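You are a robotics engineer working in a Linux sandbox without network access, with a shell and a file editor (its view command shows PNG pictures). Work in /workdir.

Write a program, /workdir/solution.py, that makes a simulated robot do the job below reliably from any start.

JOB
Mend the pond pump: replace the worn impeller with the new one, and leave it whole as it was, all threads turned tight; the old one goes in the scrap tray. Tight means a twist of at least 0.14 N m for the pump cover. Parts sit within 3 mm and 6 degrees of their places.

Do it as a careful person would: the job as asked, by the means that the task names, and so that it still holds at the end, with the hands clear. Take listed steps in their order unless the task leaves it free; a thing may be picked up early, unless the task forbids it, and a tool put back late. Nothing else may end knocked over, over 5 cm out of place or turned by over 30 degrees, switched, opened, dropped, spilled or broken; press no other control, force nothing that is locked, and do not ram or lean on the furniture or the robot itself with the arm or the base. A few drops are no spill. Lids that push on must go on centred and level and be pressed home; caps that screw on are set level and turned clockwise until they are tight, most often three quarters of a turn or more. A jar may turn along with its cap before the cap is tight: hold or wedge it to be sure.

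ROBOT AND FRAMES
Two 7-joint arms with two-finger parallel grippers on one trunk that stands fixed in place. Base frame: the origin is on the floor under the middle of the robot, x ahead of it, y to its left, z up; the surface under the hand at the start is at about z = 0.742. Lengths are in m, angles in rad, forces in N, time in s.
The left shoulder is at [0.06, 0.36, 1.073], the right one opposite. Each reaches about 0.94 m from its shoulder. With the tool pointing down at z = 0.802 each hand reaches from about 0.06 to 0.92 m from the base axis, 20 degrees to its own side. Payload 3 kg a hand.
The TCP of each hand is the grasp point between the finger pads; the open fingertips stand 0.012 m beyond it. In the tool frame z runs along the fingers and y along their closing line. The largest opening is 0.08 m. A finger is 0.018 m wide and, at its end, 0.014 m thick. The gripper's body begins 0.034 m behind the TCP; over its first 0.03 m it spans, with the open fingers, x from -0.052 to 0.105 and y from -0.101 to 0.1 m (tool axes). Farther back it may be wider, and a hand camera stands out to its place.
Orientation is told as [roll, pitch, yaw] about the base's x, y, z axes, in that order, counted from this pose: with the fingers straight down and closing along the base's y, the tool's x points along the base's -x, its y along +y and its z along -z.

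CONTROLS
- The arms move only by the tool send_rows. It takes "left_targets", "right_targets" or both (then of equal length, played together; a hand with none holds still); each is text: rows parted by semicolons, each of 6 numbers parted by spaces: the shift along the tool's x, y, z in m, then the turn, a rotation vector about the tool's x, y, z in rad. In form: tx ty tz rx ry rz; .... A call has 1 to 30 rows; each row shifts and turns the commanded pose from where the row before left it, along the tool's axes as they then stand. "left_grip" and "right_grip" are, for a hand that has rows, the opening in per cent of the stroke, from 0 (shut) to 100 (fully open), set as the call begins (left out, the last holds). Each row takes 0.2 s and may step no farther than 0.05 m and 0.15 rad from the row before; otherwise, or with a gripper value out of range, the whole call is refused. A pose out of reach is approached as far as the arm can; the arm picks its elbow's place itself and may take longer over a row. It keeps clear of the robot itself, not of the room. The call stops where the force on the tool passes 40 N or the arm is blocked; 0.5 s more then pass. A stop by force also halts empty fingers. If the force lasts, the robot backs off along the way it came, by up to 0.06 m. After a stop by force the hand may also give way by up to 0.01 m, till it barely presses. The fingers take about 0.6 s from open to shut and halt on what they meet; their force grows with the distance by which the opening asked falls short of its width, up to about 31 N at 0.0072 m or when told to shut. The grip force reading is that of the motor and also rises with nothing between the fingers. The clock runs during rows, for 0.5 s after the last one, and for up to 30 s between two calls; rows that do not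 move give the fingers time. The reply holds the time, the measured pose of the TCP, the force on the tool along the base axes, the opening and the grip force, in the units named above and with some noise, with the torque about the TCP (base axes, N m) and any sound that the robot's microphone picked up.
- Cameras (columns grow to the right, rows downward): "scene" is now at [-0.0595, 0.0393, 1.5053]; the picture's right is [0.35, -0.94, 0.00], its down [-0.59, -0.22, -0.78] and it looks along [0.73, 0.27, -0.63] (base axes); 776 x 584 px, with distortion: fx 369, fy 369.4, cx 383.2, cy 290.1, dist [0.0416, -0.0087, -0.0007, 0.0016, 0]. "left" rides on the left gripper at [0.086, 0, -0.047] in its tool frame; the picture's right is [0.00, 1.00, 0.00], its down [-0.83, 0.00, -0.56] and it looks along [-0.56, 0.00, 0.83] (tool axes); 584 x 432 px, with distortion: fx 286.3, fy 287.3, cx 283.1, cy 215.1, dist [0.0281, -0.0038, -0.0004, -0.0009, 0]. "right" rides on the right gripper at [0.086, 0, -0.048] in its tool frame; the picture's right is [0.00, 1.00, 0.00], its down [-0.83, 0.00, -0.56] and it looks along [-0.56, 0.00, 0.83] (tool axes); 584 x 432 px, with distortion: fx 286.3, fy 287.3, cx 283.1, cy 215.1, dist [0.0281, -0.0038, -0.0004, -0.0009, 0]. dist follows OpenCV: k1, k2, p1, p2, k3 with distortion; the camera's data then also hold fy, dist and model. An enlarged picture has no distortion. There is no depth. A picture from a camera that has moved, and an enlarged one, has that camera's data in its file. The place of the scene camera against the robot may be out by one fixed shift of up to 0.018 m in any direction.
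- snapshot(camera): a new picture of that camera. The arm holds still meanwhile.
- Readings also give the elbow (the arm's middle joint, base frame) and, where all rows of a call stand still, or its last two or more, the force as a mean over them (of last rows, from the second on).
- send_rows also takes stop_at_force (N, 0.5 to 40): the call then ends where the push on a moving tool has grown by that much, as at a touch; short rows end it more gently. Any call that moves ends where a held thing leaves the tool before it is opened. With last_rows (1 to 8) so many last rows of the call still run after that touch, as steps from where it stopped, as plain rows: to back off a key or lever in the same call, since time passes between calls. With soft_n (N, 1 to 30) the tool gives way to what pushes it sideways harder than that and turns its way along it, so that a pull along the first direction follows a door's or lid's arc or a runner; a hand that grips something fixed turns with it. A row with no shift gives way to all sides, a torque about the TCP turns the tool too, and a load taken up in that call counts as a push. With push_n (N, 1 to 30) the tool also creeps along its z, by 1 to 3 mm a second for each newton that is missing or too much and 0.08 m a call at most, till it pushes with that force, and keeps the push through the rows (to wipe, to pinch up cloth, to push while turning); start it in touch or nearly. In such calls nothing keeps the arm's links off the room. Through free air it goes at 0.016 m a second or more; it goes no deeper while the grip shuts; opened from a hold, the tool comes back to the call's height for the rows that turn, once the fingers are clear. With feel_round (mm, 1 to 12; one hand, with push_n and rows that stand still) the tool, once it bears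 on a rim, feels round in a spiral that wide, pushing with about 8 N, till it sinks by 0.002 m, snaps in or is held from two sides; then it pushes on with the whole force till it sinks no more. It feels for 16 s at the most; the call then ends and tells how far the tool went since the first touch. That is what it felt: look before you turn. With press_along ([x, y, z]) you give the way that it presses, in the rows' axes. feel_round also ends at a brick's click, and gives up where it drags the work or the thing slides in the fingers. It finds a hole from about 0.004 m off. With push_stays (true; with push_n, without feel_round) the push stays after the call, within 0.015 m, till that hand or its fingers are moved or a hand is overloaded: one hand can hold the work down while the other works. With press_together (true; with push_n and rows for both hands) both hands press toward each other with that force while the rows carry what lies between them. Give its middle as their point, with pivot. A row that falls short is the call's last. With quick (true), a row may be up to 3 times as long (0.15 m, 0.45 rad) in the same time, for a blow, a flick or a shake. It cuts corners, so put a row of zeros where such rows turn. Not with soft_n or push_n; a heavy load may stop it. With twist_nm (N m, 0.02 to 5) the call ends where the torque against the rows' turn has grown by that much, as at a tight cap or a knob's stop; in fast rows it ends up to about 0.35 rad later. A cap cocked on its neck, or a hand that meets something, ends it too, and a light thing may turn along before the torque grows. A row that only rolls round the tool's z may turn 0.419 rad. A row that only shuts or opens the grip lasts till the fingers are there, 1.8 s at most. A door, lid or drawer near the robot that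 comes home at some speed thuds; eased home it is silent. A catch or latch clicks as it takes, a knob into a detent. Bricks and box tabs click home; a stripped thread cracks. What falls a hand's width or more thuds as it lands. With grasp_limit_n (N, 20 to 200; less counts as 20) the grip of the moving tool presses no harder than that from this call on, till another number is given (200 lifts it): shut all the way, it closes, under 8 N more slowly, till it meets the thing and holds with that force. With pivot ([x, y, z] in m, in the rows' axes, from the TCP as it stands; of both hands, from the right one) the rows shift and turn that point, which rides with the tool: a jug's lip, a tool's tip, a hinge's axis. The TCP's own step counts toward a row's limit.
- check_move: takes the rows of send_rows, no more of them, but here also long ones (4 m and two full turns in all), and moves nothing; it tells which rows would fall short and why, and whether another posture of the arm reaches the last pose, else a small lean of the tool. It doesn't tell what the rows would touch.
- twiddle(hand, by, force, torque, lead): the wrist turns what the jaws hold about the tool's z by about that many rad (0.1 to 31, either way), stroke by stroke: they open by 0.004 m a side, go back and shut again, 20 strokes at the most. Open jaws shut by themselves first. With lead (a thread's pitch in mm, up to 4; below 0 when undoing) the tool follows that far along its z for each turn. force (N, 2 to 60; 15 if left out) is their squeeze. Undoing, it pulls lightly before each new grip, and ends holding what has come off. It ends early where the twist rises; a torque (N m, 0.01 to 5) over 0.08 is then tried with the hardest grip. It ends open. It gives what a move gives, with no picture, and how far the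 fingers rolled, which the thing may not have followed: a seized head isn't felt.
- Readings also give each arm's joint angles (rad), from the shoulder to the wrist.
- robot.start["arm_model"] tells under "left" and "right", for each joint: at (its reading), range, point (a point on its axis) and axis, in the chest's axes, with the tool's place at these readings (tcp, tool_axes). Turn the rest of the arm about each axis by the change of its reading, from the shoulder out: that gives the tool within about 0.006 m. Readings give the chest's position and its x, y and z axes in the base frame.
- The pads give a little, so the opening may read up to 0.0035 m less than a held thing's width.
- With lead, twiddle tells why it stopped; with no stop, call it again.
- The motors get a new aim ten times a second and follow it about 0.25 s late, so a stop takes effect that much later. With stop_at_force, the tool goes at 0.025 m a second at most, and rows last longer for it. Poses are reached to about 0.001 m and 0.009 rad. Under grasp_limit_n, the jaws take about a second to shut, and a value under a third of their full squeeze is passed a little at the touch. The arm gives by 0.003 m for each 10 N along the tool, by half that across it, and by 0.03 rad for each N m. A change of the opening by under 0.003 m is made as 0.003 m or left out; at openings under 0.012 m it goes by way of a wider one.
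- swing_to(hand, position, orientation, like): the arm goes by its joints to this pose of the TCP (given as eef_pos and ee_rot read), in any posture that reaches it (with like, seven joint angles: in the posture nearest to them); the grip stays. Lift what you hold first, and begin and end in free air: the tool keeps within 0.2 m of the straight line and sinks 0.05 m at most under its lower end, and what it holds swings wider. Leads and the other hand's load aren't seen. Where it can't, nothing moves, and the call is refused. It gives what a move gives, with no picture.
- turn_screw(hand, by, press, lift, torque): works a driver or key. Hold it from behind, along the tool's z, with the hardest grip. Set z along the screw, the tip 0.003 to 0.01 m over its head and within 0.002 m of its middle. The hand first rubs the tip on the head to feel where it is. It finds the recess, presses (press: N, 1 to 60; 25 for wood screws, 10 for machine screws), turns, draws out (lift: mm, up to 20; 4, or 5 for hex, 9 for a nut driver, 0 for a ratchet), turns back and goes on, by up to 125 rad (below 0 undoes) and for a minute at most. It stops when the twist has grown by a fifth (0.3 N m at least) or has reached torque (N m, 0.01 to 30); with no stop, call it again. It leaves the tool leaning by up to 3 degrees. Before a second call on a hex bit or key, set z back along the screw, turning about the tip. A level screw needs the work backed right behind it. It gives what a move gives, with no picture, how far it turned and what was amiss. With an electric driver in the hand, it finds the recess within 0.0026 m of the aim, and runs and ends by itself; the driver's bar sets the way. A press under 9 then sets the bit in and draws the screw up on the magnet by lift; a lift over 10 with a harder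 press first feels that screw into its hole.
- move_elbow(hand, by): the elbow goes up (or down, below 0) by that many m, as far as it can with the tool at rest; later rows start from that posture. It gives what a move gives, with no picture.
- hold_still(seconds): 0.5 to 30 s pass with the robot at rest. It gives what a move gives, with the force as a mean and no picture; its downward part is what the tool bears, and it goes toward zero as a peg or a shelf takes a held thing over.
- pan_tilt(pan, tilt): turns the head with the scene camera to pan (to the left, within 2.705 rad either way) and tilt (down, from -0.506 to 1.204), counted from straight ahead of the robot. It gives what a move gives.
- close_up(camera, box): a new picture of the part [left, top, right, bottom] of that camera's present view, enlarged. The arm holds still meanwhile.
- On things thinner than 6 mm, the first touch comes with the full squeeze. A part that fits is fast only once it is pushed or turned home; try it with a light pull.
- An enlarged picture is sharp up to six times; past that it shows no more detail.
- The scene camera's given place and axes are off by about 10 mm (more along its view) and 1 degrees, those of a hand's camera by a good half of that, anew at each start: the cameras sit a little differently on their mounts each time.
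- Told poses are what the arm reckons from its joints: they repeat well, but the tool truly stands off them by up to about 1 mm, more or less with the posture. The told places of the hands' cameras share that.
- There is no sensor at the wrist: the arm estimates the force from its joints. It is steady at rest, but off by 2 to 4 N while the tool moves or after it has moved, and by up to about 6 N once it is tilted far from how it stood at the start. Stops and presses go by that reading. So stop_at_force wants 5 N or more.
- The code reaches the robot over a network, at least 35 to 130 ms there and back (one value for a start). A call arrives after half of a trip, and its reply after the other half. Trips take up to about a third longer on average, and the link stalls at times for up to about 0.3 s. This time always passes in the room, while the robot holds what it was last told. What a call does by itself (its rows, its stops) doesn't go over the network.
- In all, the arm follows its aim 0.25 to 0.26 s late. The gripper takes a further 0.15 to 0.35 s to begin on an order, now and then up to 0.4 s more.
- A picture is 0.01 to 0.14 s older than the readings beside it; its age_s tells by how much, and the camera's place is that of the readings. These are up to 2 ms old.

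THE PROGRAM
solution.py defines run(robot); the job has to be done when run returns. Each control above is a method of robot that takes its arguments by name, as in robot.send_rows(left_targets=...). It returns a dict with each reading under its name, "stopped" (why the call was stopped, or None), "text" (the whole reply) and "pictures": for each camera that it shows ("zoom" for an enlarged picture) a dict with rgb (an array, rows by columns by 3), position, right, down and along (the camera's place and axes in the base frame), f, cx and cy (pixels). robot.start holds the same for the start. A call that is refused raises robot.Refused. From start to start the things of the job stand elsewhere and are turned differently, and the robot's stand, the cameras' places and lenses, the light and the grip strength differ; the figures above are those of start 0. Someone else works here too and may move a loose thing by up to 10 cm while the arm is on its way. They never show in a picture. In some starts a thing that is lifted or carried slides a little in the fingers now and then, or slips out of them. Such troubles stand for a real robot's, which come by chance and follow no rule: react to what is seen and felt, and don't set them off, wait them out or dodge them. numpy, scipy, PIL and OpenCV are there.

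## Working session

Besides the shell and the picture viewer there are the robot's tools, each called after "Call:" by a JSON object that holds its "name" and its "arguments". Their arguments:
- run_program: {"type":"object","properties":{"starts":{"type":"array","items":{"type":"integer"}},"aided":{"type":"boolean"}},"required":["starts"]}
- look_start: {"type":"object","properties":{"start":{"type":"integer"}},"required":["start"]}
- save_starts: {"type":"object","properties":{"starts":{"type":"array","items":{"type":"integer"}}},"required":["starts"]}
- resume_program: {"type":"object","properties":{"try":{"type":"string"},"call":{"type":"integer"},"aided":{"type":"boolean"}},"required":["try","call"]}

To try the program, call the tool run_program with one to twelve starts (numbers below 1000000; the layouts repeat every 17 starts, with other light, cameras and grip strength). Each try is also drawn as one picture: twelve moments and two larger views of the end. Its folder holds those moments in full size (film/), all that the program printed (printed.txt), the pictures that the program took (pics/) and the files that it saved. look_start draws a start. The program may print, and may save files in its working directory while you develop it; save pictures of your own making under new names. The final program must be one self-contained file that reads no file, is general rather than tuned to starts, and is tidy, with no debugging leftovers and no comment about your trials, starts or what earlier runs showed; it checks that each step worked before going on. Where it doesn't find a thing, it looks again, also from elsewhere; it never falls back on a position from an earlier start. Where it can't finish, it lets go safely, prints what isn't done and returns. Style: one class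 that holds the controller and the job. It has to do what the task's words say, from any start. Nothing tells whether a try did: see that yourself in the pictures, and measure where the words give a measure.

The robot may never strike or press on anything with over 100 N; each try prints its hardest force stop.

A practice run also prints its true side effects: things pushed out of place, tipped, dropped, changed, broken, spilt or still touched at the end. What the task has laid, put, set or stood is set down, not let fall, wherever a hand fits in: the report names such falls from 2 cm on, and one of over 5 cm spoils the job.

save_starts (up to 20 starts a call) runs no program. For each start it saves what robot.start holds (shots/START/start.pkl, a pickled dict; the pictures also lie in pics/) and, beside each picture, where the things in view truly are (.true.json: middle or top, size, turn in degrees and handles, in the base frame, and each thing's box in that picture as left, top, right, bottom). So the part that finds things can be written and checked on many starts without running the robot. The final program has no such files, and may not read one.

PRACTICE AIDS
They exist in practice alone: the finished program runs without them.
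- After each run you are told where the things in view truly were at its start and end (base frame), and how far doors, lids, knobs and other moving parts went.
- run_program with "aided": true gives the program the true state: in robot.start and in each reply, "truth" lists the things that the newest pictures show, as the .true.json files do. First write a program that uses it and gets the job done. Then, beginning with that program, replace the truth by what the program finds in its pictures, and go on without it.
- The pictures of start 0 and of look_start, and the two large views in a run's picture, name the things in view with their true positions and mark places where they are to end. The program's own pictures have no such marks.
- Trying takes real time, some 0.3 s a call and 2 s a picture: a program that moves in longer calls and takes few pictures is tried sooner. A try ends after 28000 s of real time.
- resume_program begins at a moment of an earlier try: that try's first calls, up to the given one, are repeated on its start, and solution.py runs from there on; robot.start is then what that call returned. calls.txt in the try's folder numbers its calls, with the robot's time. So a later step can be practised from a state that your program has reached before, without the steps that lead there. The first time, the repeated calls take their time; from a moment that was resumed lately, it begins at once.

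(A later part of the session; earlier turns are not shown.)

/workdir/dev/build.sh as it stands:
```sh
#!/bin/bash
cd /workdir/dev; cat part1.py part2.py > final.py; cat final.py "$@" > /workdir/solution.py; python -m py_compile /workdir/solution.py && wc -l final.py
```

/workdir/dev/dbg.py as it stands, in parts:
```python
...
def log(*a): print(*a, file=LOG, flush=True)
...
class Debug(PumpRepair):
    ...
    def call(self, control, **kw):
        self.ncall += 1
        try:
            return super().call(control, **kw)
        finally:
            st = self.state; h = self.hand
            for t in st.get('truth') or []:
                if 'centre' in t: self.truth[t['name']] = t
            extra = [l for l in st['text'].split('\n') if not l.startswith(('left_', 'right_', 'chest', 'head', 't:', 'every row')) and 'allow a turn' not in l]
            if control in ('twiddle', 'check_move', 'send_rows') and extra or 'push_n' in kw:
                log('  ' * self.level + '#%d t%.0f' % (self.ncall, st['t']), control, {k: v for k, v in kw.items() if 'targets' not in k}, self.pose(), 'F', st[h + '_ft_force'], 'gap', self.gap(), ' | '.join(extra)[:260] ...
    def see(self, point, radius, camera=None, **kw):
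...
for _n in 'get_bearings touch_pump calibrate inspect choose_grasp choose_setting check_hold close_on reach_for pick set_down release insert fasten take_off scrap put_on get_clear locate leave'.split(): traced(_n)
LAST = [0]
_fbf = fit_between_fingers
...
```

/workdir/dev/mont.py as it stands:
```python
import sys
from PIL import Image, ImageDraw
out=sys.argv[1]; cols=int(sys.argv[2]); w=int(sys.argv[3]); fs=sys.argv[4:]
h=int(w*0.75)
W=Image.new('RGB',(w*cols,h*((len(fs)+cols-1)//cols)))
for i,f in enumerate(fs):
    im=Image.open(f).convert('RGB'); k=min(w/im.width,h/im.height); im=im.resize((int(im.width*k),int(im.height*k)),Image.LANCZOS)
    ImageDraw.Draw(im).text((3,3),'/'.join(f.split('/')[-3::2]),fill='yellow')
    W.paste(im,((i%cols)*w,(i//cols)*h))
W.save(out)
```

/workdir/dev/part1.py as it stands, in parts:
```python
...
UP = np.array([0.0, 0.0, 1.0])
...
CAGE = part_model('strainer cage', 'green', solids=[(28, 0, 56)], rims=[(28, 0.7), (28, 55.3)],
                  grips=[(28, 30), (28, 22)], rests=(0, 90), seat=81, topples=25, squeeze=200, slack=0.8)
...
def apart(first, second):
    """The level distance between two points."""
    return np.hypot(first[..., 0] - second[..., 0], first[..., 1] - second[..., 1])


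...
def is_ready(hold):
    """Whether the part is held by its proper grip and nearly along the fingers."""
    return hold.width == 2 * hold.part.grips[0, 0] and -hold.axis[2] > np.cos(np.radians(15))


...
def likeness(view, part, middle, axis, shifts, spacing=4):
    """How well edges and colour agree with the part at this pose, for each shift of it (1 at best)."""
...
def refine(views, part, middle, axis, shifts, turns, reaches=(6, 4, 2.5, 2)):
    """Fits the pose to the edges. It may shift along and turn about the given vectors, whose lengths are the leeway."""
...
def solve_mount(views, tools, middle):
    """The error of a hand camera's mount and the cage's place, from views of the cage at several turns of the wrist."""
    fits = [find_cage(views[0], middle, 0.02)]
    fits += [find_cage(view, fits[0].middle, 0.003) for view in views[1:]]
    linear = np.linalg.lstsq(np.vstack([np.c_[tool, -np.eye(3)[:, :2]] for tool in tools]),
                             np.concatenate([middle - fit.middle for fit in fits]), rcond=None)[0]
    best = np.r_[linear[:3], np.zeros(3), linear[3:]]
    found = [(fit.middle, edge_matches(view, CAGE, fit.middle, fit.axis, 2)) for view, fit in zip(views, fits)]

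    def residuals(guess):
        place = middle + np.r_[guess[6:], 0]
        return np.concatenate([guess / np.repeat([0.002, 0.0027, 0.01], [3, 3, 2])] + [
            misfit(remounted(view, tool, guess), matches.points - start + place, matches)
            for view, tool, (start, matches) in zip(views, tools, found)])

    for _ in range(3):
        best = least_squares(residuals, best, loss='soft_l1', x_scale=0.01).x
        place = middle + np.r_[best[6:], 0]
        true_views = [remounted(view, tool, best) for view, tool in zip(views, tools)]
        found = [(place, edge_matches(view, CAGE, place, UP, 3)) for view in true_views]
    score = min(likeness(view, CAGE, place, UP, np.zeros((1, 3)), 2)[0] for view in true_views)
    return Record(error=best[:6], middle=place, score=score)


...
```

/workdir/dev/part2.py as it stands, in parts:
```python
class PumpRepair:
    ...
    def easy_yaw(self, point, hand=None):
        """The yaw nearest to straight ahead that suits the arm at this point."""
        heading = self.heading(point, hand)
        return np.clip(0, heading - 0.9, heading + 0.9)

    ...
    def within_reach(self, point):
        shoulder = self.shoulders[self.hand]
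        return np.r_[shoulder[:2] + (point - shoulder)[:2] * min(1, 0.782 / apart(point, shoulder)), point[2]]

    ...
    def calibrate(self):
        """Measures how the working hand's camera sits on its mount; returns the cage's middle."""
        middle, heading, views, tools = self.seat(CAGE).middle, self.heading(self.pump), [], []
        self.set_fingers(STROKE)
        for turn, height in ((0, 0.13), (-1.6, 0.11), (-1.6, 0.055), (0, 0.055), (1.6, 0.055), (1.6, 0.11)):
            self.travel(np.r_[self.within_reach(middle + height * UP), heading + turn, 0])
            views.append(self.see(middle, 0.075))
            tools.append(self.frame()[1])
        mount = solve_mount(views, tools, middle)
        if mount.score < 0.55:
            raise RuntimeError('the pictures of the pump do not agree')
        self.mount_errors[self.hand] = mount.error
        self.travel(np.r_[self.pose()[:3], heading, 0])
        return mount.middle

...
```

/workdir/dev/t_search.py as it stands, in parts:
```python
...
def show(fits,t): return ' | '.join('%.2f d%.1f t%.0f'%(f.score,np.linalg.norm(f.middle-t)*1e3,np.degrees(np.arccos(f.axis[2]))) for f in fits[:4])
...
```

Call:
{"name": "run_program", "arguments": {"starts": [0,3], "aided": true}}

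```text
start 0: the program crashed; ended at 222 s after 103 calls; force stops 0; side effects: pp cage is still touched; picture: runs/019_start0/film.png
truly, at the start (base frame, m): new impeller middle [0.668, -0.037, 0.769], turned 158.0 degrees; filter ring middle [0.77, 0.05, 0.862], turned -90.0 degrees; pump cover middle [0.77, 0.05, 0.847], turned -90.0 degrees; strainer cage middle [0.77, 0.05, 0.851], turned -90.0 degrees; scrap tray top [0.651, 0.285, 0.746], turned -60.0 degrees; scrap tray middle [0.651, 0.285, 0.757], turned -60.0 degrees; spares holder middle [0.755, -0.159, 0.76], turned -65.0 degrees
truly, at the end (base frame, m): new impeller middle [0.668, -0.037, 0.769], turned 158.0 degrees; filter ring middle [0.77, 0.05, 0.862], turned -90.0 degrees; pump cover middle [0.77, 0.05, 0.847], turned -90.0 degrees; strainer cage middle [0.77, 0.049, 0.918], turned -90.0 degrees; scrap tray top [0.651, 0.285, 0.746], turned -60.0 degrees; spares holder middle [0.755, -0.159, 0.76], turned -65.0 degrees; scrap tray middle [0.651, 0.285, 0.757], turned -60.0 degrees; pond pump leaflet middle [1.062, 0.154, 0.875], turned -80.0 degrees
Trouble: the pictures of the pump do not agree
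Traceback (most recent call last):
  File "solution.py", line 1229, in run
    d.work(); log('END t%.0f calls %d pics %d cpu %.0f' % (d.state['t'], d.ncall, d.npic, time.process_time() - t0))
    ~~~~~~^^
  File "solution.py", line 1147, in work
    while undone and self.persist(steps[undone[0]]):
                     ~~~~~~~~~~~~^^^^^^^^^^^^^^^^^^
  File "solution.py", line 1121, in persist
    if step():
       ~~~~^^
  File "solution.py", line 1138, in <lambda>
    'take off the strainer cage': lambda: self.take_off(CAGE),
                                          ~~~~~~~~~~~~~^^^^^^
  File "solution.py", line 1202, in outer
    r = inner(self, *a, **kw)
  File "solution.py", line 1073, in take_off
    self.park()
    ~~~~~~~~~^^
  File "solution.py", line 912, in park
    self.set_down(self.free_spots({self.hand, *hands}))
    ~~~~~~~~~~~~~^^^^^^^^^^^^^^^^^^^^^^^^^^^^^^^^^^^^^^
  File "solution.py", line 1202, in outer
    r = inner(self, *a, **kw)
  File "solution.py", line 930, in set_down
    spot, pose = self.choose_setting(spots, setting_pitch(self.held).pitch)
                 ~~~~~~~~~~~~~~~~~~~^^^^^^^^^^^^^^^^^^^^^^^^^^^^^^^^^^^^^^^
  File "solution.py", line 1202, in outer
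    r = inner(self, *a, **kw)
  File "solution.py", line 920, in choose_setting
    for yaw in [self.easy_yaw(spot)] * is_ready(self.held) + yaws:
               ~~~~~~~~~~~~~~~~~~~~~~^~~~~~~~~~~~~~~~~~~~~
TypeError: can't multiply sequence by non-int of type 'numpy.bool'

start 3: the program crashed; ended at 175 s after 73 calls; force stops 0; side effects: pp cage is still touched; picture: runs/019_start3/film.png
truly, at the start (base frame, m): new impeller middle [0.608, -0.239, 0.755], turned 137.0 degrees; filter ring middle [0.77, 0.0, 0.862], turned -90.0 degrees; pump cover middle [0.77, 0.0, 0.847], turned -90.0 degrees; strainer cage middle [0.77, 0.0, 0.851], turned -90.0 degrees; scrap tray top [0.676, 0.297, 0.746], turned -57.0 degrees; scrap tray middle [0.676, 0.297, 0.757], turned -57.0 degrees; spares holder middle [0.673, -0.153, 0.76], turned -126.0 degrees
truly, at the end (base frame, m): new impeller middle [0.608, -0.239, 0.755], turned 137.0 degrees; filter ring middle [0.77, 0.0, 0.862], turned -90.0 degrees; pump cover middle [0.77, 0.0, 0.847], turned -90.0 degrees; strainer cage middle [0.771, 0.001, 0.918], turned -90.0 degrees; scrap tray top [0.676, 0.297, 0.746], turned -57.0 degrees; spares holder middle [0.673, -0.153, 0.76], turned -126.0 degrees; pond pump leaflet middle [1.061, 0.018, 0.875], turned -79.0 degrees; scrap tray middle [0.676, 0.297, 0.757], turned -57.0 degrees
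Traceback (most recent call last):
  File "solution.py", line 1229, in run
    d.work(); log('END t%.0f calls %d pics %d cpu %.0f' % (d.state['t'], d.ncall, d.npic, time.process_time() - t0))
    ~~~~~~^^
  File "solution.py", line 1147, in work
    while undone and self.persist(steps[undone[0]]):
                     ~~~~~~~~~~~~^^^^^^^^^^^^^^^^^^
  File "solution.py", line 1121, in persist
    if step():
       ~~~~^^
  File "solution.py", line 1138, in <lambda>
    'take off the strainer cage': lambda: self.take_off(CAGE),
                                          ~~~~~~~~~~~~~^^^^^^
  File "solution.py", line 1202, in outer
    r = inner(self, *a, **kw)
  File "solution.py", line 1073, in take_off
    self.park()
    ~~~~~~~~~^^
  File "solution.py", line 912, in park
    self.set_down(self.free_spots({self.hand, *hands}))
    ~~~~~~~~~~~~~^^^^^^^^^^^^^^^^^^^^^^^^^^^^^^^^^^^^^^
  File "solution.py", line 1202, in outer
    r = inner(self, *a, **kw)
  File "solution.py", line 930, in set_down
    spot, pose = self.choose_setting(spots, setting_pitch(self.held).pitch)
                 ~~~~~~~~~~~~~~~~~~~^^^^^^^^^^^^^^^^^^^^^^^^^^^^^^^^^^^^^^^
  File "solution.py", line 1202, in outer
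    r = inner(self, *a, **kw)
  File "solution.py", line 920, in choose_setting
    for yaw in [self.easy_yaw(spot)] * is_ready(self.held) + yaws:
               ~~~~~~~~~~~~~~~~~~~~~~^~~~~~~~~~~~~~~~~~~~~
TypeError: can't multiply sequence by non-int of type 'numpy.bool'
```

```bash
cd /workdir; cut -c1-230 runs/019_start0/dbg.txt | head -70; echo; cut -c1-230 runs/019_start3/dbg.txt | grep -v "^ *v0" | head -22; wc -l dev/part1.py dev/part2.py; python dev/mont.py /tmp/m.png 5 380 runs/019_start0/v00[0-9].jpg
```

```text
> get_bearings #0 t0 
  v000 #6 scene
    v001 #9 left
    #12 t25 send_rows {'stop_at_force': 6} [ 0.7691  0.0475  0.8913 -0.002   0.    ] F [0.3, 1.1, 2.8] gap 0.0 stopped in row 15 (left hand): the force on the tool changed by as much as was asked; the commanded pose now lies on th
  < touch_pump [0.7696 0.0473 0.    ] table 0.7423
    v002 #19 right
    v003 #21 right
    v004 #23 right
    v005 #25 right
    v006 #27 right
    v007 #30 right
    !! calibrate #30: RuntimeError('the pictures of the pump do not agree') right [0.7381 0.0293 0.961  2.122  0.003 ] gap 0.08 q [0.319, 0.963, 0.393, 0.918, -0.333, 1.312, -1.482]
> get_clear #30 t61 
> get_bearings #33 t67 
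  v008 #39 scene
    v009 #42 left
    #45 t93 send_rows {'stop_at_force': 6} [0.7699 0.0469 0.8914 0.007  0.    ] F [0.9, 0.3, 2.5] gap 0.0 stopped in row 16 (left hand): the force on the tool changed by as much as was asked; the commanded pose now lies on the row
  < touch_pump [0.7695 0.0473 0.    ] table 0.7424
    v010 #52 right
    v011 #54 right
    v012 #56 right
    v013 #58 right
    v014 #60 right
    v015 #63 right
  < calibrate right [0.7696 0.0501 0.8514] [ 0.0009  0.0036 -0.0096 -0.0006  0.0001 -0.0005]
    v016 #70 left
    v017 #72 left
    v018 #74 left
    v019 #76 left
    v020 #78 left
    v021 #81 left
  < calibrate left [0.7702 0.0494 0.8514] [-0.0013  0.0014  0.0022  0.0013  0.0036  0.003 ]
  v022 #85 scene
> locate #85 t182 new impeller
  v023 #86 scene
    v024 #88 left
    v025 #90 left
  < inspect new impeller ([ 0.6788 -0.033   0.7685] tilt 2.0 hd 173 sc 0.77) -> ([ 0.6682 -0.0379  0.7694] tilt 0.4 hd 168 sc 0.67) TRUE err [ 0.2 -0.9  0.4] tilt 0
> take_off #90 t201 strainer cage
  > locate #90 t201 strainer cage
      v026 #93 left
    < inspect strainer cage ([0.7702 0.0494 0.8514] tilt 0.0 hd 0 sc -1.00) -> ([0.7701 0.049  0.8514] tilt 0.2 hd 106 sc 0.88) TRUE err [ 0.1 -1.   0.4] tilt 0
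  > pick #93 t205 strainer cage ([0.7701 0.049  0.8514] tilt 0.2 hd 106 sc 0.88) ['left']
    < choose_grasp left grasp([0.7702 0.0494 0.8584 0.     0.    ] w56 m[0. 0. 7.] a[ 0.  0. -1.])
    > reach_for #93 t205 grasp([0.7702 0.0494 0.8584 0.     0.    ] w56 m[0. 0. 7.] a[ 0.  0. -1.]) ([0.7701 0.049  0.8514] tilt 0.2 hd 106 sc 0.88)
    < close_on 0.0558 31.0
    #100 t218 send_rows {} [ 0.7708  0.0497  0.8742  0.     -0.002 ] F [0.3, 1.6, 0.6] gap 0.0558 heard: pop
      v027 #103 left
    < check_hold m [ 0.2 -0.   7.1] a [-0.012 -0.    -1.   ] sc 0.48 gap 0.0559 TRUE err [ 0.2  0.8 -0.4] tilt 0
  > set_down #103 t222 arr(40, 3)
      !! choose_setting #103: TypeError("can't multiply sequence by non-int of type 'numpy.bool'") left [ 0.7704  0.0498  0.9247  0.     -0.002 ] gap 0.0559 q [0.325, 0.918, 0.148, 1.047, -0.129, 1.183, 0.464]
Traceback (most recent call last):
  File "solution.py", line 1202, in outer
    r = inner(self, *a, **kw)
  File "solution.py", line 920, in choose_setting
    for yaw in [self.easy_yaw(spot)] * is_ready(self.held) + yaws:
               ~~~~~~~~~~~~~~~~~~~~~~^~~~~~~~~~~~~~~~~~~~~
TypeError: can't multiply sequence by non-int of type 'numpy.bool'


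> get_bearings #0 t0 
    #12 t26 send_rows {'stop_at_force': 6} [0.7553 0.003  0.8918 0.     0.    ] F [-0.1, 0.0, 2.1] gap 0.0 stopped in row 15 (left hand): the force on the tool changed by as much as was asked; the commanded pose now lies on the ro
  < touch_pump [ 0.7672 -0.0033  0.    ] table 0.7428
  < calibrate right [ 0.7709 -0.0003  0.8518] [ 0.0027  0.006   0.0061  0.0003  0.0007 -0.0003]
  < calibrate left [0.7702 0.0006 0.8518] [-0.0032  0.0058  0.0027  0.0001 -0.0083 -0.0022]
> locate #50 t114 new impeller
  < inspect new impeller ([ 0.615  -0.2295  0.7559] tilt 80.7 hd -142 sc 0.61) -> ([ 0.6086 -0.2386  0.7548] tilt 80.5 hd -139 sc 0.72) TRUE err [ 0.6  0.4 -0.2] tilt 81
> take_off #59 t146 strainer cage
  > locate #59 t146 strainer cage
    < inspect strainer cage ([0.7702 0.0006 0.8518] tilt 0.0 hd 0 sc -1.00) -> ([0.7704 0.0009 0.8514] tilt 0.1 hd 48 sc 0.83) TRUE err [0.4 0.9 0.4] tilt 0
  > pick #63 t158 strainer cage ([0.7704 0.0009 0.8514] tilt 0.1 hd 48 sc 0.83) ['left']
    < choose_grasp left grasp([0.7702 0.0006 0.8584 0.     0.    ] w56 m[0. 0. 7.] a[ 0.  0. -1.])
    > reach_for #63 t158 grasp([0.7702 0.0006 0.8584 0.     0.    ] w56 m[0. 0. 7.] a[ 0.  0. -1.]) ([0.7704 0.0009 0.8514] tilt 0.1 hd 48 sc 0.83)
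    < close_on 0.0557 32.2
    #70 t172 send_rows {} [0.7703 0.0009 0.8748 0.002  0.002 ] F [2.6, 0.3, -0.8] gap 0.0557 heard: pop
    < check_hold m [-0.6  0.   6.3] a [ 0.001  0.    -1.   ] sc 0.58 gap 0.056 TRUE err [-0.  -0.1  0.5] tilt 0
  > set_down #73 t175 arr(40, 3)
      !! choose_setting #73: TypeError("can't multiply sequence by non-int of type 'numpy.bool'") left [0.7704 0.0009 0.9248 0.002  0.002 ] gap 0.056 q [0.421, 1.066, 0.106, 0.775, -0.098, 1.306, 0.501]
Traceback (most recent call last):
  File "solution.py", line 1202, in outer
    r = inner(self, *a, **kw)
  File "solution.py", line 920, in choose_setting
  515 dev/part1.py
```

View /tmp/m.png

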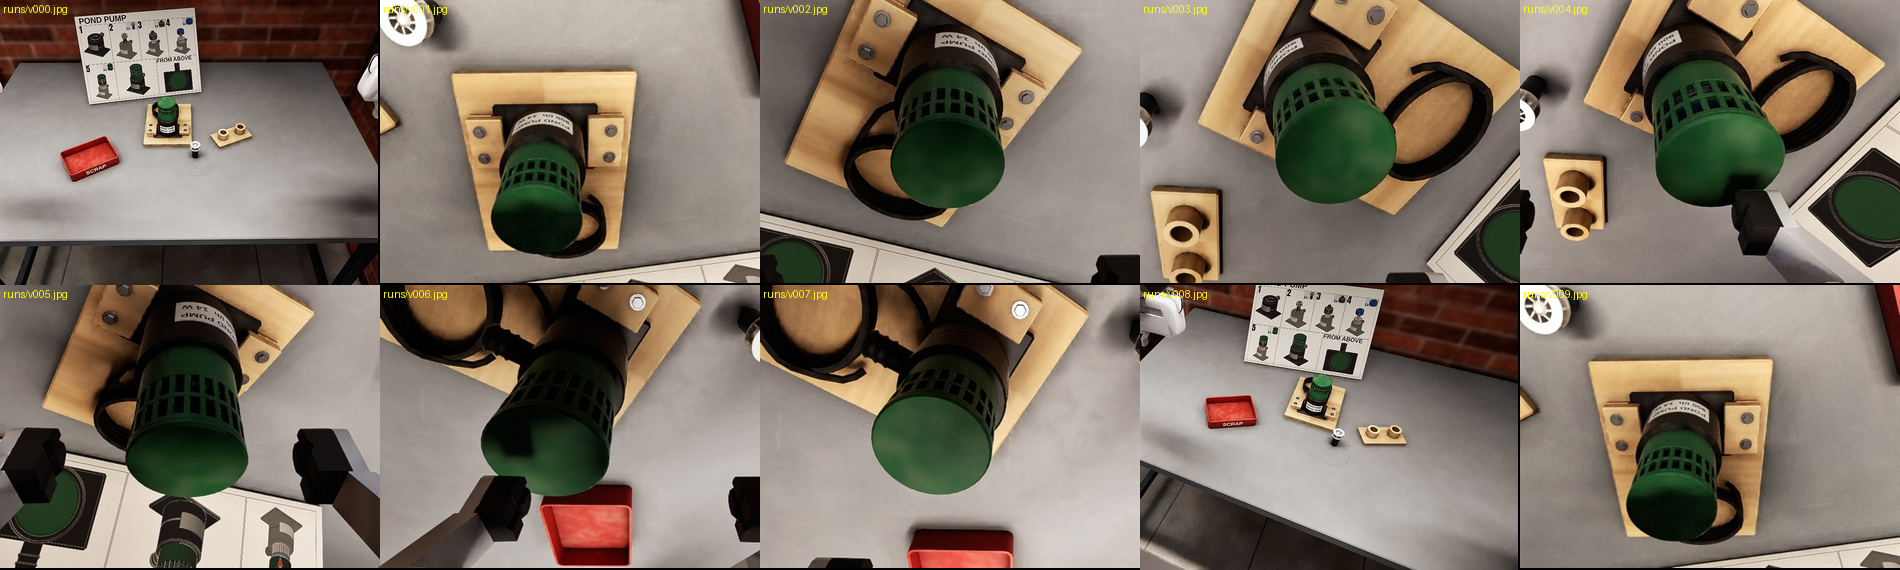

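```bash
cd /workdir/dev && python - <<'E'
s=open('part1.py').read()
s=s.replace("""    score = min(likeness(view, CAGE, place, UP, np.zeros((1, 3)), 2)[0] for view in true_views)
    return Record(error=best[:6], middle=place, score=score)""","""    fits = [refine([view], CAGE, place, UP, np.eye(3) * 0.01, [], (3, 2)) for view in true_views]
    return Record(error=best[:6], middle=place, score=np.mean([fit.score for fit in fits]),
                  scatter=max(np.linalg.norm(fit.middle - place) for fit in fits))""")
open('part1.py','w').write(s)
s=open('part2.py').read()
s=s.replace("if mount.score < 0.55:","if mount.score < 0.5 or mount.scatter > 0.0015:")
s=s.replace("for yaw in [self.easy_yaw(spot)] * is_ready(self.held) + yaws:","for yaw in [self.easy_yaw(spot), *yaws] if is_ready(self.held) else yaws:")
s=s.replace("""        shoulder = self.shoulders[self.hand]
        return np.r_[shoulder[:2] + (point - shoulder)[:2] * min(1, 0.782 / apart(point, shoulder)), point[2]]""","""        \"\"\"The place nearest to the point, at its height, that the hand reaches pointing down.\"\"\"
        shoulder = self.shoulders[self.hand]
        reach = 0.088 + np.sqrt(0.704 ** 2 - (point[2] + 0.207 - shoulder[2]) ** 2)
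        return np.r_[shoulder[:2] + (point - shoulder)[:2] * min(1, reach / apart(point, shoulder)), point[2]]""")
open('part2.py','w').write(s)
s=open('dbg.py').read()
s=s.replace("LAST = [0]","""_sm = solve_mount
def solve_mount(*a):
    r = _sm(*a); log('    mount score %.2f scatter %.2f' % (r.score, r.scatter * 1e3)); return r
LAST = [0]""").replace("' | '.join(extra)[:260])","' | '.join(extra).replace('the force on the tool changed by as much as was asked; the commanded pose now lies on the row', 'TOUCH')[:260 if 'as much' not in st['text'] else 50], [l for l in extra if 'heard' in l] or '')")
open('dbg.py','w').write(s)
E
./build.sh dbg.py
```

```text
1158 final.py
```

Call:
{"name": "run_program", "arguments": {"starts": [0,3], "aided": true}}

```text
start 0: the program ran to its end; ended at 628 s after 298 calls; force stops 0; side effects: none; picture: runs/020_start0/film.png
truly, at the start (base frame, m): new impeller middle [0.668, -0.037, 0.769], turned 158.0 degrees; filter ring middle [0.77, 0.05, 0.862], turned -90.0 degrees; pump cover middle [0.77, 0.05, 0.847], turned -90.0 degrees; strainer cage middle [0.77, 0.05, 0.851], turned -90.0 degrees; scrap tray top [0.651, 0.285, 0.746], turned -60.0 degrees; scrap tray middle [0.651, 0.285, 0.757], turned -60.0 degrees; spares holder middle [0.755, -0.159, 0.76], turned -65.0 degrees
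truly, at the end (base frame, m): new impeller middle [0.524, -0.2, 0.755], turned 39.0 degrees; filter ring middle [0.552, -0.085, 0.754], turned -91.0 degrees; pump cover middle [0.528, 0.18, 0.765], turned 156.0 degrees; strainer cage middle [0.576, 0.059, 0.77], turned -91.0 degrees; worn impeller middle [0.665, 0.276, 0.773], turned -90.0 degrees; scrap tray top [0.651, 0.285, 0.746], turned -60.0 degrees
Trouble: the new impeller is no longer where it was
Trouble: the new impeller is no longer where it was
Trouble: the new impeller is no longer where it was
Trouble: the new impeller is no longer where it was
Trouble: the new impeller is no longer where it was
Trouble: the new impeller is no longer where it was
Trouble: the new impeller is no longer where it was
Trouble: the new impeller is no longer where it was
Trouble: the new impeller is no longer where it was
Not done: fit the new impeller, screw the pump cover tight, fit the filter ring, press the strainer cage home

start 3: the program ran to its end; ended at 683 s after 327 calls; force stops 0; side effects: none; picture: runs/020_start3/film.png
truly, at the start (base frame, m): new impeller middle [0.608, -0.239, 0.755], turned 137.0 degrees; filter ring middle [0.77, 0.0, 0.862], turned -90.0 degrees; pump cover middle [0.77, 0.0, 0.847], turned -90.0 degrees; strainer cage middle [0.77, 0.0, 0.851], turned -90.0 degrees; scrap tray top [0.676, 0.297, 0.746], turned -57.0 degrees; scrap tray middle [0.676, 0.297, 0.757], turned -57.0 degrees; spares holder middle [0.673, -0.153, 0.76], turned -126.0 degrees
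truly, at the end (base frame, m): filter ring middle [0.77, 0.0, 0.862], turned -96.0 degrees; pump cover middle [0.77, 0.0, 0.847], turned -80.0 degrees; strainer cage middle [0.77, 0.0, 0.851], turned -90.0 degrees; worn impeller middle [0.688, 0.291, 0.773], turned -90.0 degrees; scrap tray top [0.676, 0.297, 0.746], turned -57.0 degrees
Trouble: the new impeller is no longer where it was
The pump is mended.
```

```bash
cd /workdir; cat > dev/show.sh <<'E'
#!/bin/bash
# show.sh RUN FROM_PATTERN NLINES
grep -v "^ *> \(locate\|release\|reach_for\|set_down\|pick\)" /workdir/runs/$1/dbg.txt | sed 's/^ *//; s/  */ /g' | awk '/^v[0-9]+ /{printf "%s ",$1; next}{print}' | awk -v p="$2" 'f||$0~p{f=1;print}' | head -${3:-40} | cut -c1-${4:-210}
E
chmod +x dev/show.sh; dev/show.sh 020_start0 "put_on" 22; echo; dev/show.sh 020_start3 "put_on" 75
```

```text
> put_on #163 t348 new impeller
v037 < inspect new impeller ([ 0.668 -0.0382 0.7693] tilt 0.3 hd 158 sc 0.60) -> ([ 0.668 -0.038 0.7698] tilt 0.5 hd 167 sc 0.88) TRUE err [ 0. -1. 0.8] tilt 0
< choose_grasp left grasp([ 0.6679 -0.0379 0.7943 0. 0. ] w31 m[-0.2 -0. 24.5] a[ 0.01 0. -1. ])
v038 !! reach_for #169: RuntimeError('the new impeller is no longer where it was') left [ 0.6679 -0.0379 0.8493 0. 0. ] gap 0.0529 q [0.538, 0.813, 0.054, 1.429, -0.047, 0.899, 0.606]
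> get_clear #169 t357 
> put_on #172 t362 new impeller
v039 v040 < inspect new impeller ([ 0.668 -0.038 0.7698] tilt 0.5 hd 167 sc 0.88) -> None TRUE [0.754, -0.057, 0.755] tilt 81
v041 v042 < inspect new impeller ([ 0.7541 -0.0562 0.7555] tilt 77.7 hd 169 sc 0.89) -> ([ 0.7547 -0.0573 0.7555] tilt 79.7 hd 168 sc 0.80) TRUE err [ 0.7 -0.3 0.5] tilt 81
< choose_grasp right grasp([ 0.7547 -0.0573 0.7605 1.3645 0. ] w53 m[0. 0. 5.] a[ 0. 0.98 -0.18])
v043 < close_on 0.0539 18.5
< check_hold m [0. 0. 5.] a [ 0. 0.984 -0.178] sc 0.52 gap 0.0539 TRUE err [-0.4 1.1 0.7] tilt 81
< choose_setting right [ 0.528 -0.204 0.7423] [ 0.5289 -0.2062 0.7602 -1.1786 0.4887]
#200 t418 send_rows {'stop_at_force': 6} [ 0.5298 -0.2058 0.7619 -1.1758 0.487 ] F [-1.0, 1.2, -0.2] gap 0.0529 stopped in row 6 (right hand): TOUCH's line, as fa 
> put_on #203 t423 new impeller
v044 v045 < inspect new impeller ([ 0.528 -0.204 0.7557] tilt 81.0 hd 18 sc -1.00) -> ([ 0.5238 -0.1995 0.7564] tilt 78.7 hd 21 sc 0.67) TRUE err [-0.2 0.5 1.4] tilt 81
< choose_grasp left grasp([ 0.5436 -0.1919 0.7647 -2.7741 -0.4363] w31 m[-15.7 0. 16.6] a[ 0.81 -0. -0.59])
v046 !! reach_for #215: RuntimeError('the new impeller is no longer where it was') left [ 0.5435 -0.1926 0.8195 -2.7742 -0.438 ] gap 0.0529 q [0.749, 1.04, 0.017, 1.087, 0.401, 1.237, -2.19]
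> get_clear #215 t450 
> put_on #218 t455 new impeller
v047 < inspect new impeller ([ 0.5238 -0.1995 0.7564] tilt 78.7 hd 21 sc 0.67) -> ([ 0.5242 -0.2009 0.7574] tilt 80.4 hd 23 sc 0.77) TRUE err [ 0.2 -0.9 2.4] tilt 81
< choose_grasp left grasp([ 0.5439 -0.1927 0.7652 -2.7455 -0.4363] w31 m[-16. -0. 16.1] a[ 0.82 -0. -0.57])
v048 !! reach_for #226: RuntimeError('the new impeller is no longer where it was') left [ 0.5433 -0.1925 0.8205 -2.7498 -0.438 ] gap 0.0529 q [0.738, 1.031, 0.037, 1.103, 0.391, 1.222, -2.164]

> put_on #164 t370 new impeller
v037 < inspect new impeller ([ 0.6085 -0.2385 0.755 ] tilt 80.7 hd -139 sc 0.72) -> ([ 0.6092 -0.2393 0.755 ] tilt 80.6 hd -139 sc 0.74) TRUE err [ 1.2 -0.3 -0. ] tilt 81
< choose_grasp right grasp([ 0.5931 -0.2534 0.7627 0.7184 -0.4363] w31 m[-16.1 -0. 16. ] a[ 0.83 -0. -0.56])
v038 !! reach_for #172: RuntimeError('the new impeller is no longer where it was') right [ 0.5935 -0.2531 0.8178 0.7181 -0.44 ] gap 0.0531 q [-0.459, 0.515, 0.593, 2.445, 0.045, -0.091, -0.744]
> get_clear #172 t385 
> put_on #175 t391 new impeller
v039 < inspect new impeller ([ 0.6092 -0.2393 0.755 ] tilt 80.6 hd -139 sc 0.74) -> ([ 0.609 -0.2394 0.7547] tilt 80.7 hd -139 sc 0.77) TRUE err [ 1. -0.4 -0.3] tilt 81
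< choose_grasp right grasp([ 0.6113 -0.2374 0.7609 0.7196 -0.4363] w19 m[ 5.4 -0. 4.3] a[ 0.83 0. -0.56])
v040 < close_on 0.0182 18.9
v041 < check_hold m [ 5.3 -0. 2.7] a [ 0.829 0. -0.559] sc 0.58 gap 0.0182 TRUE err [0.1 1.1 0.9] tilt 81
< choose_setting right [0.48 0.084 0.7428] [0.4764 0.0879 0.7672 2.3129 0.925 ]
#194 t422 send_rows {'stop_at_force': 6} [0.4763 0.0878 0.7659 2.308 0.921 ] F [-0.1, 0.6, 1.4] gap 0.0182 stopped in row 7 (right hand): TOUCH's line, as fa 
> put_on #197 t427 new impeller
v042 < inspect new impeller ([0.48 0.084 0.7693] tilt 0.0 hd -0 sc -1.00) -> ([0.4811 0.0835 0.7695] tilt 0.3 hd 152 sc 0.83) TRUE err [ 1.1 -0.5 0.5] tilt 0
< choose_grasp left grasp([0.481 0.0835 0.794 0. 0. ] w31 m[-0.1 -0.1 24.5] a[ 0.01 0. -1. ])
v043 < close_on 0.0301 17.8
v044 < check_hold m [-0.8 0. 24.9] a [ 0.008 0. -1. ] sc 0.71 gap 0.0301 TRUE err [1.3 0.2 0.5] tilt 0
> insert #211 t458 
v045 < check_hold m [-0.4 0. 24.6] a [ 0.006 0. -1. ] sc 0.62 gap 0.0301 TRUE err [0.2 0.2 1.5] tilt 0
> put_on #218 t473 new impeller
v046 < inspect new impeller ([0.7701 0.0009 0.8183] tilt 0.0 hd 0 sc -1.00) -> ([0.7701 0.0008 0.8193] tilt 1.3 hd -166 sc 0.83) TRUE err [0.1 0.8 1.3] tilt 0
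> put_on #222 t478 pump cover
v047 < inspect pump cover ([ 0.528 -0.1085 0.7665] tilt 0.4 hd 145 sc 0.77) -> ([ 0.5279 -0.1085 0.7664] tilt 0.3 hd 151 sc 0.77) TRUE err [-0.1 0.5 1.4] tilt 0
< choose_grasp left grasp([ 0.528 -0.1085 0.7619 0.5236 0. ] w47 m[ 0. 0. -4.5] a[ 0. 0.01 -1. ])
v048 < close_on 0.0464 32.2
v049 < check_hold m [-0.9 0. -4.1] a [ 0.045 0. -0.999] sc 0.49 gap 0.0464 TRUE err [ 1.2 -0.1 0.2] tilt 0
> insert #235 t496 
v050 < check_hold m [-0. 0. -4.8] a [ 0.015 -0. -1. ] sc 0.50 gap 0.0464 TRUE err [-0.7 0.4 1.4] tilt 0
#240 t506 send_rows {'stop_at_force': 12} [0.7701 0.0001 0.8457 0. 0. ] F [0.7, 1.0, 1.3] gap 0.0464 stopped in row 12 (left hand): TOUCH's line, as fa 
> put_on #243 t511 pump cover
v051 < inspect pump cover ([0.7701 0.0009 0.8473] tilt 0.0 hd 0 sc -1.00) -> ([0.7699 0.0008 0.8504] tilt 0.1 hd 133 sc 0.89) TRUE err [-0.1 0.8 0.4] tilt 0
> fasten #246 t514 pump cover ([0.7699 0.0008 0.8504] tilt 0.1 hd 133 sc 0.89)
< choose_grasp left grasp([0.7701 0.0009 0.8459 0. 0. ] w47 m[ 0. 0. -4.5] a[ 0. 0. -1.])
#250 t561 twiddle {'hand': 'left', 'by': 14, 'force': 20, 'lead': 2.0, 'torque': 0.3} [ 0.7696 -0.0004 0.8427 -2.372 -0.012 ] F [1.1, 0.5, -0.1] gap 0.0704 fingers rolled: 9.442 | strokes: 5 | stopped: the twis
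> put_on #253 t565 pump cover
v052 < inspect pump cover ([0.7701 0.0009 0.8473] tilt 0.0 hd 0 sc -1.00) -> ([0.7701 0.0008 0.8474] tilt 0.2 hd -180 sc 0.90) TRUE err [0.1 0.8 0.4] tilt 0
> put_on #255 t571 filter ring
v053 < inspect filter ring ([0.5512 0.1564 0.754 ] tilt 1.2 hd 172 sc 0.94) -> ([0.5514 0.1562 0.7539] tilt 1.2 hd 174 sc 0.95) TRUE err [ 0.4 0.2 -0.1] tilt 0
< choose_grasp left grasp([0.5514 0.1562 0.7589 0. 0. ] w46 m[0. 0. 5.] a[ 0.02 0. -1. ])
v054 #264 t585 send_rows {'left_grip': np.float64(53.99999999999999), 'grasp_limit_n': 20} [ 0.5518 0.1564 0.7597 0. -0.002 ] F [-0.6, -0.2, 1.3] gap 0.0435 stopped in row 2 (left hand): the held thing left the
< close_on 0.0435 1.0
v055 < check_hold m [-0.5 0. 4.5] a [ 0.024 0. -1. ] sc 0.64 gap 0.0435 TRUE err [0.9 0.4 0.3] tilt 1
> insert #269 t591 
v056 < check_hold m [-0.4 0. 4.5] a [ 0.025 0. -1. ] sc 0.65 gap 0.0435 TRUE err [1. 0.6 0.9] tilt 0
> put_on #278 t606 filter ring
v057 < inspect filter ring ([0.7701 0.0009 0.8628] tilt 0.0 hd 0 sc -1.00) -> ([0.7707 0.001 0.862 ] tilt 0.8 hd 152 sc 0.92) TRUE err [ 0.7 1. -0. ] tilt 0
> put_on #281 t609 strainer cage
v058 < inspect strainer cage ([0.576 0.0126 0.7699] tilt 0.2 hd 145 sc 0.92) -> ([0.576 0.0126 0.7699] tilt 0.1 hd 146 sc 0.91) TRUE err [-0. 0.6 -0.1] tilt 0
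< choose_grasp left grasp([0.5759 0.0126 0.7769 0. 0. ] w56 m[-0. -0. 7.] a[ 0. 0. -1.])
v059 < close_on 0.056 31.2
v060 < check_hold m [-0.9 0. 8. ] a [-0.017 -0. -1. ] sc 0.60 gap 0.056 TRUE err [ 0.7 -0.1 0.2] tilt 0
> insert #294 t626 
v061 < check_hold m [-0.5 0. 7.2] a [-0.006 -0. -1. ] sc 0.59 gap 0.056 TRUE err [ 0.6 -0.3 0.3] tilt 0
#300 t638 send_rows {'stop_at_force': 12} [0.7698 0.0003 0.86 0. 0.003 ] F [0.1, -0.5, 3.2] gap 0.056 stopped in row 18 (left hand): TOUCH's line, as fa 
> put_on #303 t642 strainer cage
v062 < inspect strainer cage ([0.7701 0.0009 0.8518] tilt 0.0 hd 0 sc -1.00) -> ([0.7706 0.0009 0.8524] tilt 0.1 hd 7 sc 0.83) TRUE err [0.6 0.9 0.4] tilt 0
> fasten #306 t646 strainer cage ([0.7706 0.0009 0.8524] tilt 0.1 hd 7 sc 0.83)
< choose_grasp left grasp([0.7701 0.0009 0.8594 0. 0. ] w56 m[0. 0. 7.] a[ 0. 0. -1.])
< close_on 0.056 32.0
#313 t658 send_rows {'push_n': 29} [ 0.7707 -0.0001 0.8577 0.0021 -0.014 ] F [-9.2, 6.7, 28.4] gap 0.056 heard: snap ['heard: snap']
> put_on #319 t667 strainer cage
v063 < inspect strainer cage ([0.7701 0.0009 0.8518] tilt 0.0 hd 0 sc -1.00) -> ([0.7705 0.0007 0.8512] tilt 0.1 hd 51 sc 0.81) TRUE err [0.5 0.7 0.2] tilt 0
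> leave #322 t670 
> get_clear #322 t670 
END t683 calls 327 pics 64 cpu 25
```

```bash
cd /workdir; python dev/mont.py /tmp/m.png 5 380 runs/020_start0/v0{33,34,36,38,43,46}.jpg runs/020_start3/v0{38,40,41,45}.jpg; dev/show.sh 020_start0 "> scrap" 16
```

```text
> scrap #133 t295 
v030 v031 < inspect worn impeller ([0.7701 0.0493 0.8178] tilt 0.0 hd 0 sc -1.00) -> ([0.7711 0.0493 0.8177] tilt 1.9 hd -167 sc 0.80) TRUE err [ 1.1 -0.7 -0.3] tilt 0
< choose_grasp left grasp([0.7701 0.0493 0.8422 0. 0. ] w31 m[ 0. 0. 24.5] a[ 0. 0. -1.])
< close_on 0.0303 18.0
v032 < check_hold m [ 0.2 -0. 24.3] a [ 0.003 -0. -1. ] sc 0.56 gap 0.0303 TRUE err [0.7 0.1 0.4] tilt 1
< choose_setting left [0.664 0.276 0.7463] [0.6642 0.276 0.7971 0. 0. ]
v033 < check_hold m [ 0.5 -0. 23.7] a [ 0.005 -0. -1. ] sc 0.52 gap 0.0303 TRUE err [0.2 0.1 1. ] tilt 1
v034 #154 t332 send_rows {'stop_at_force': 6} [0.666 0.2759 0.7971 0. 0.005 ] F [-0.1, 1.8, 1.0] gap 0.0303 stopped in row 7 (left hand): TOUCH's line, as far 
> scrap #157 t337 
v035 v036 < inspect worn impeller ([0.664 0.276 0.7728] tilt 0.0 hd 180 sc -1.00) -> ([0.6649 0.2751 0.7731] tilt 0.3 hd 159 sc 0.90) TRUE err [-0.1 -0.9 0.1] tilt 0
> put_on #163 t348 new impeller
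v037 < inspect new impeller ([ 0.668 -0.0382 0.7693] tilt 0.3 hd 158 sc 0.60) -> ([ 0.668 -0.038 0.7698] tilt 0.5 hd 167 sc 0.88) TRUE err [ 0. -1. 0.8] tilt 0
< choose_grasp left grasp([ 0.6679 -0.0379 0.7943 0. 0. ] w31 m[-0.2 -0. 24.5] a[ 0.01 0. -1. ])
v038 !! reach_for #169: RuntimeError('the new impeller is no longer where it was') left [ 0.6679 -0.0379 0.8493 0. 0. ] gap 0.0529 q [0.538, 0.813, 0.054, 1.429, -0.047, 0.899, 0.606]
> get_clear #169 t357 
> put_on #172 t362 new impeller
```

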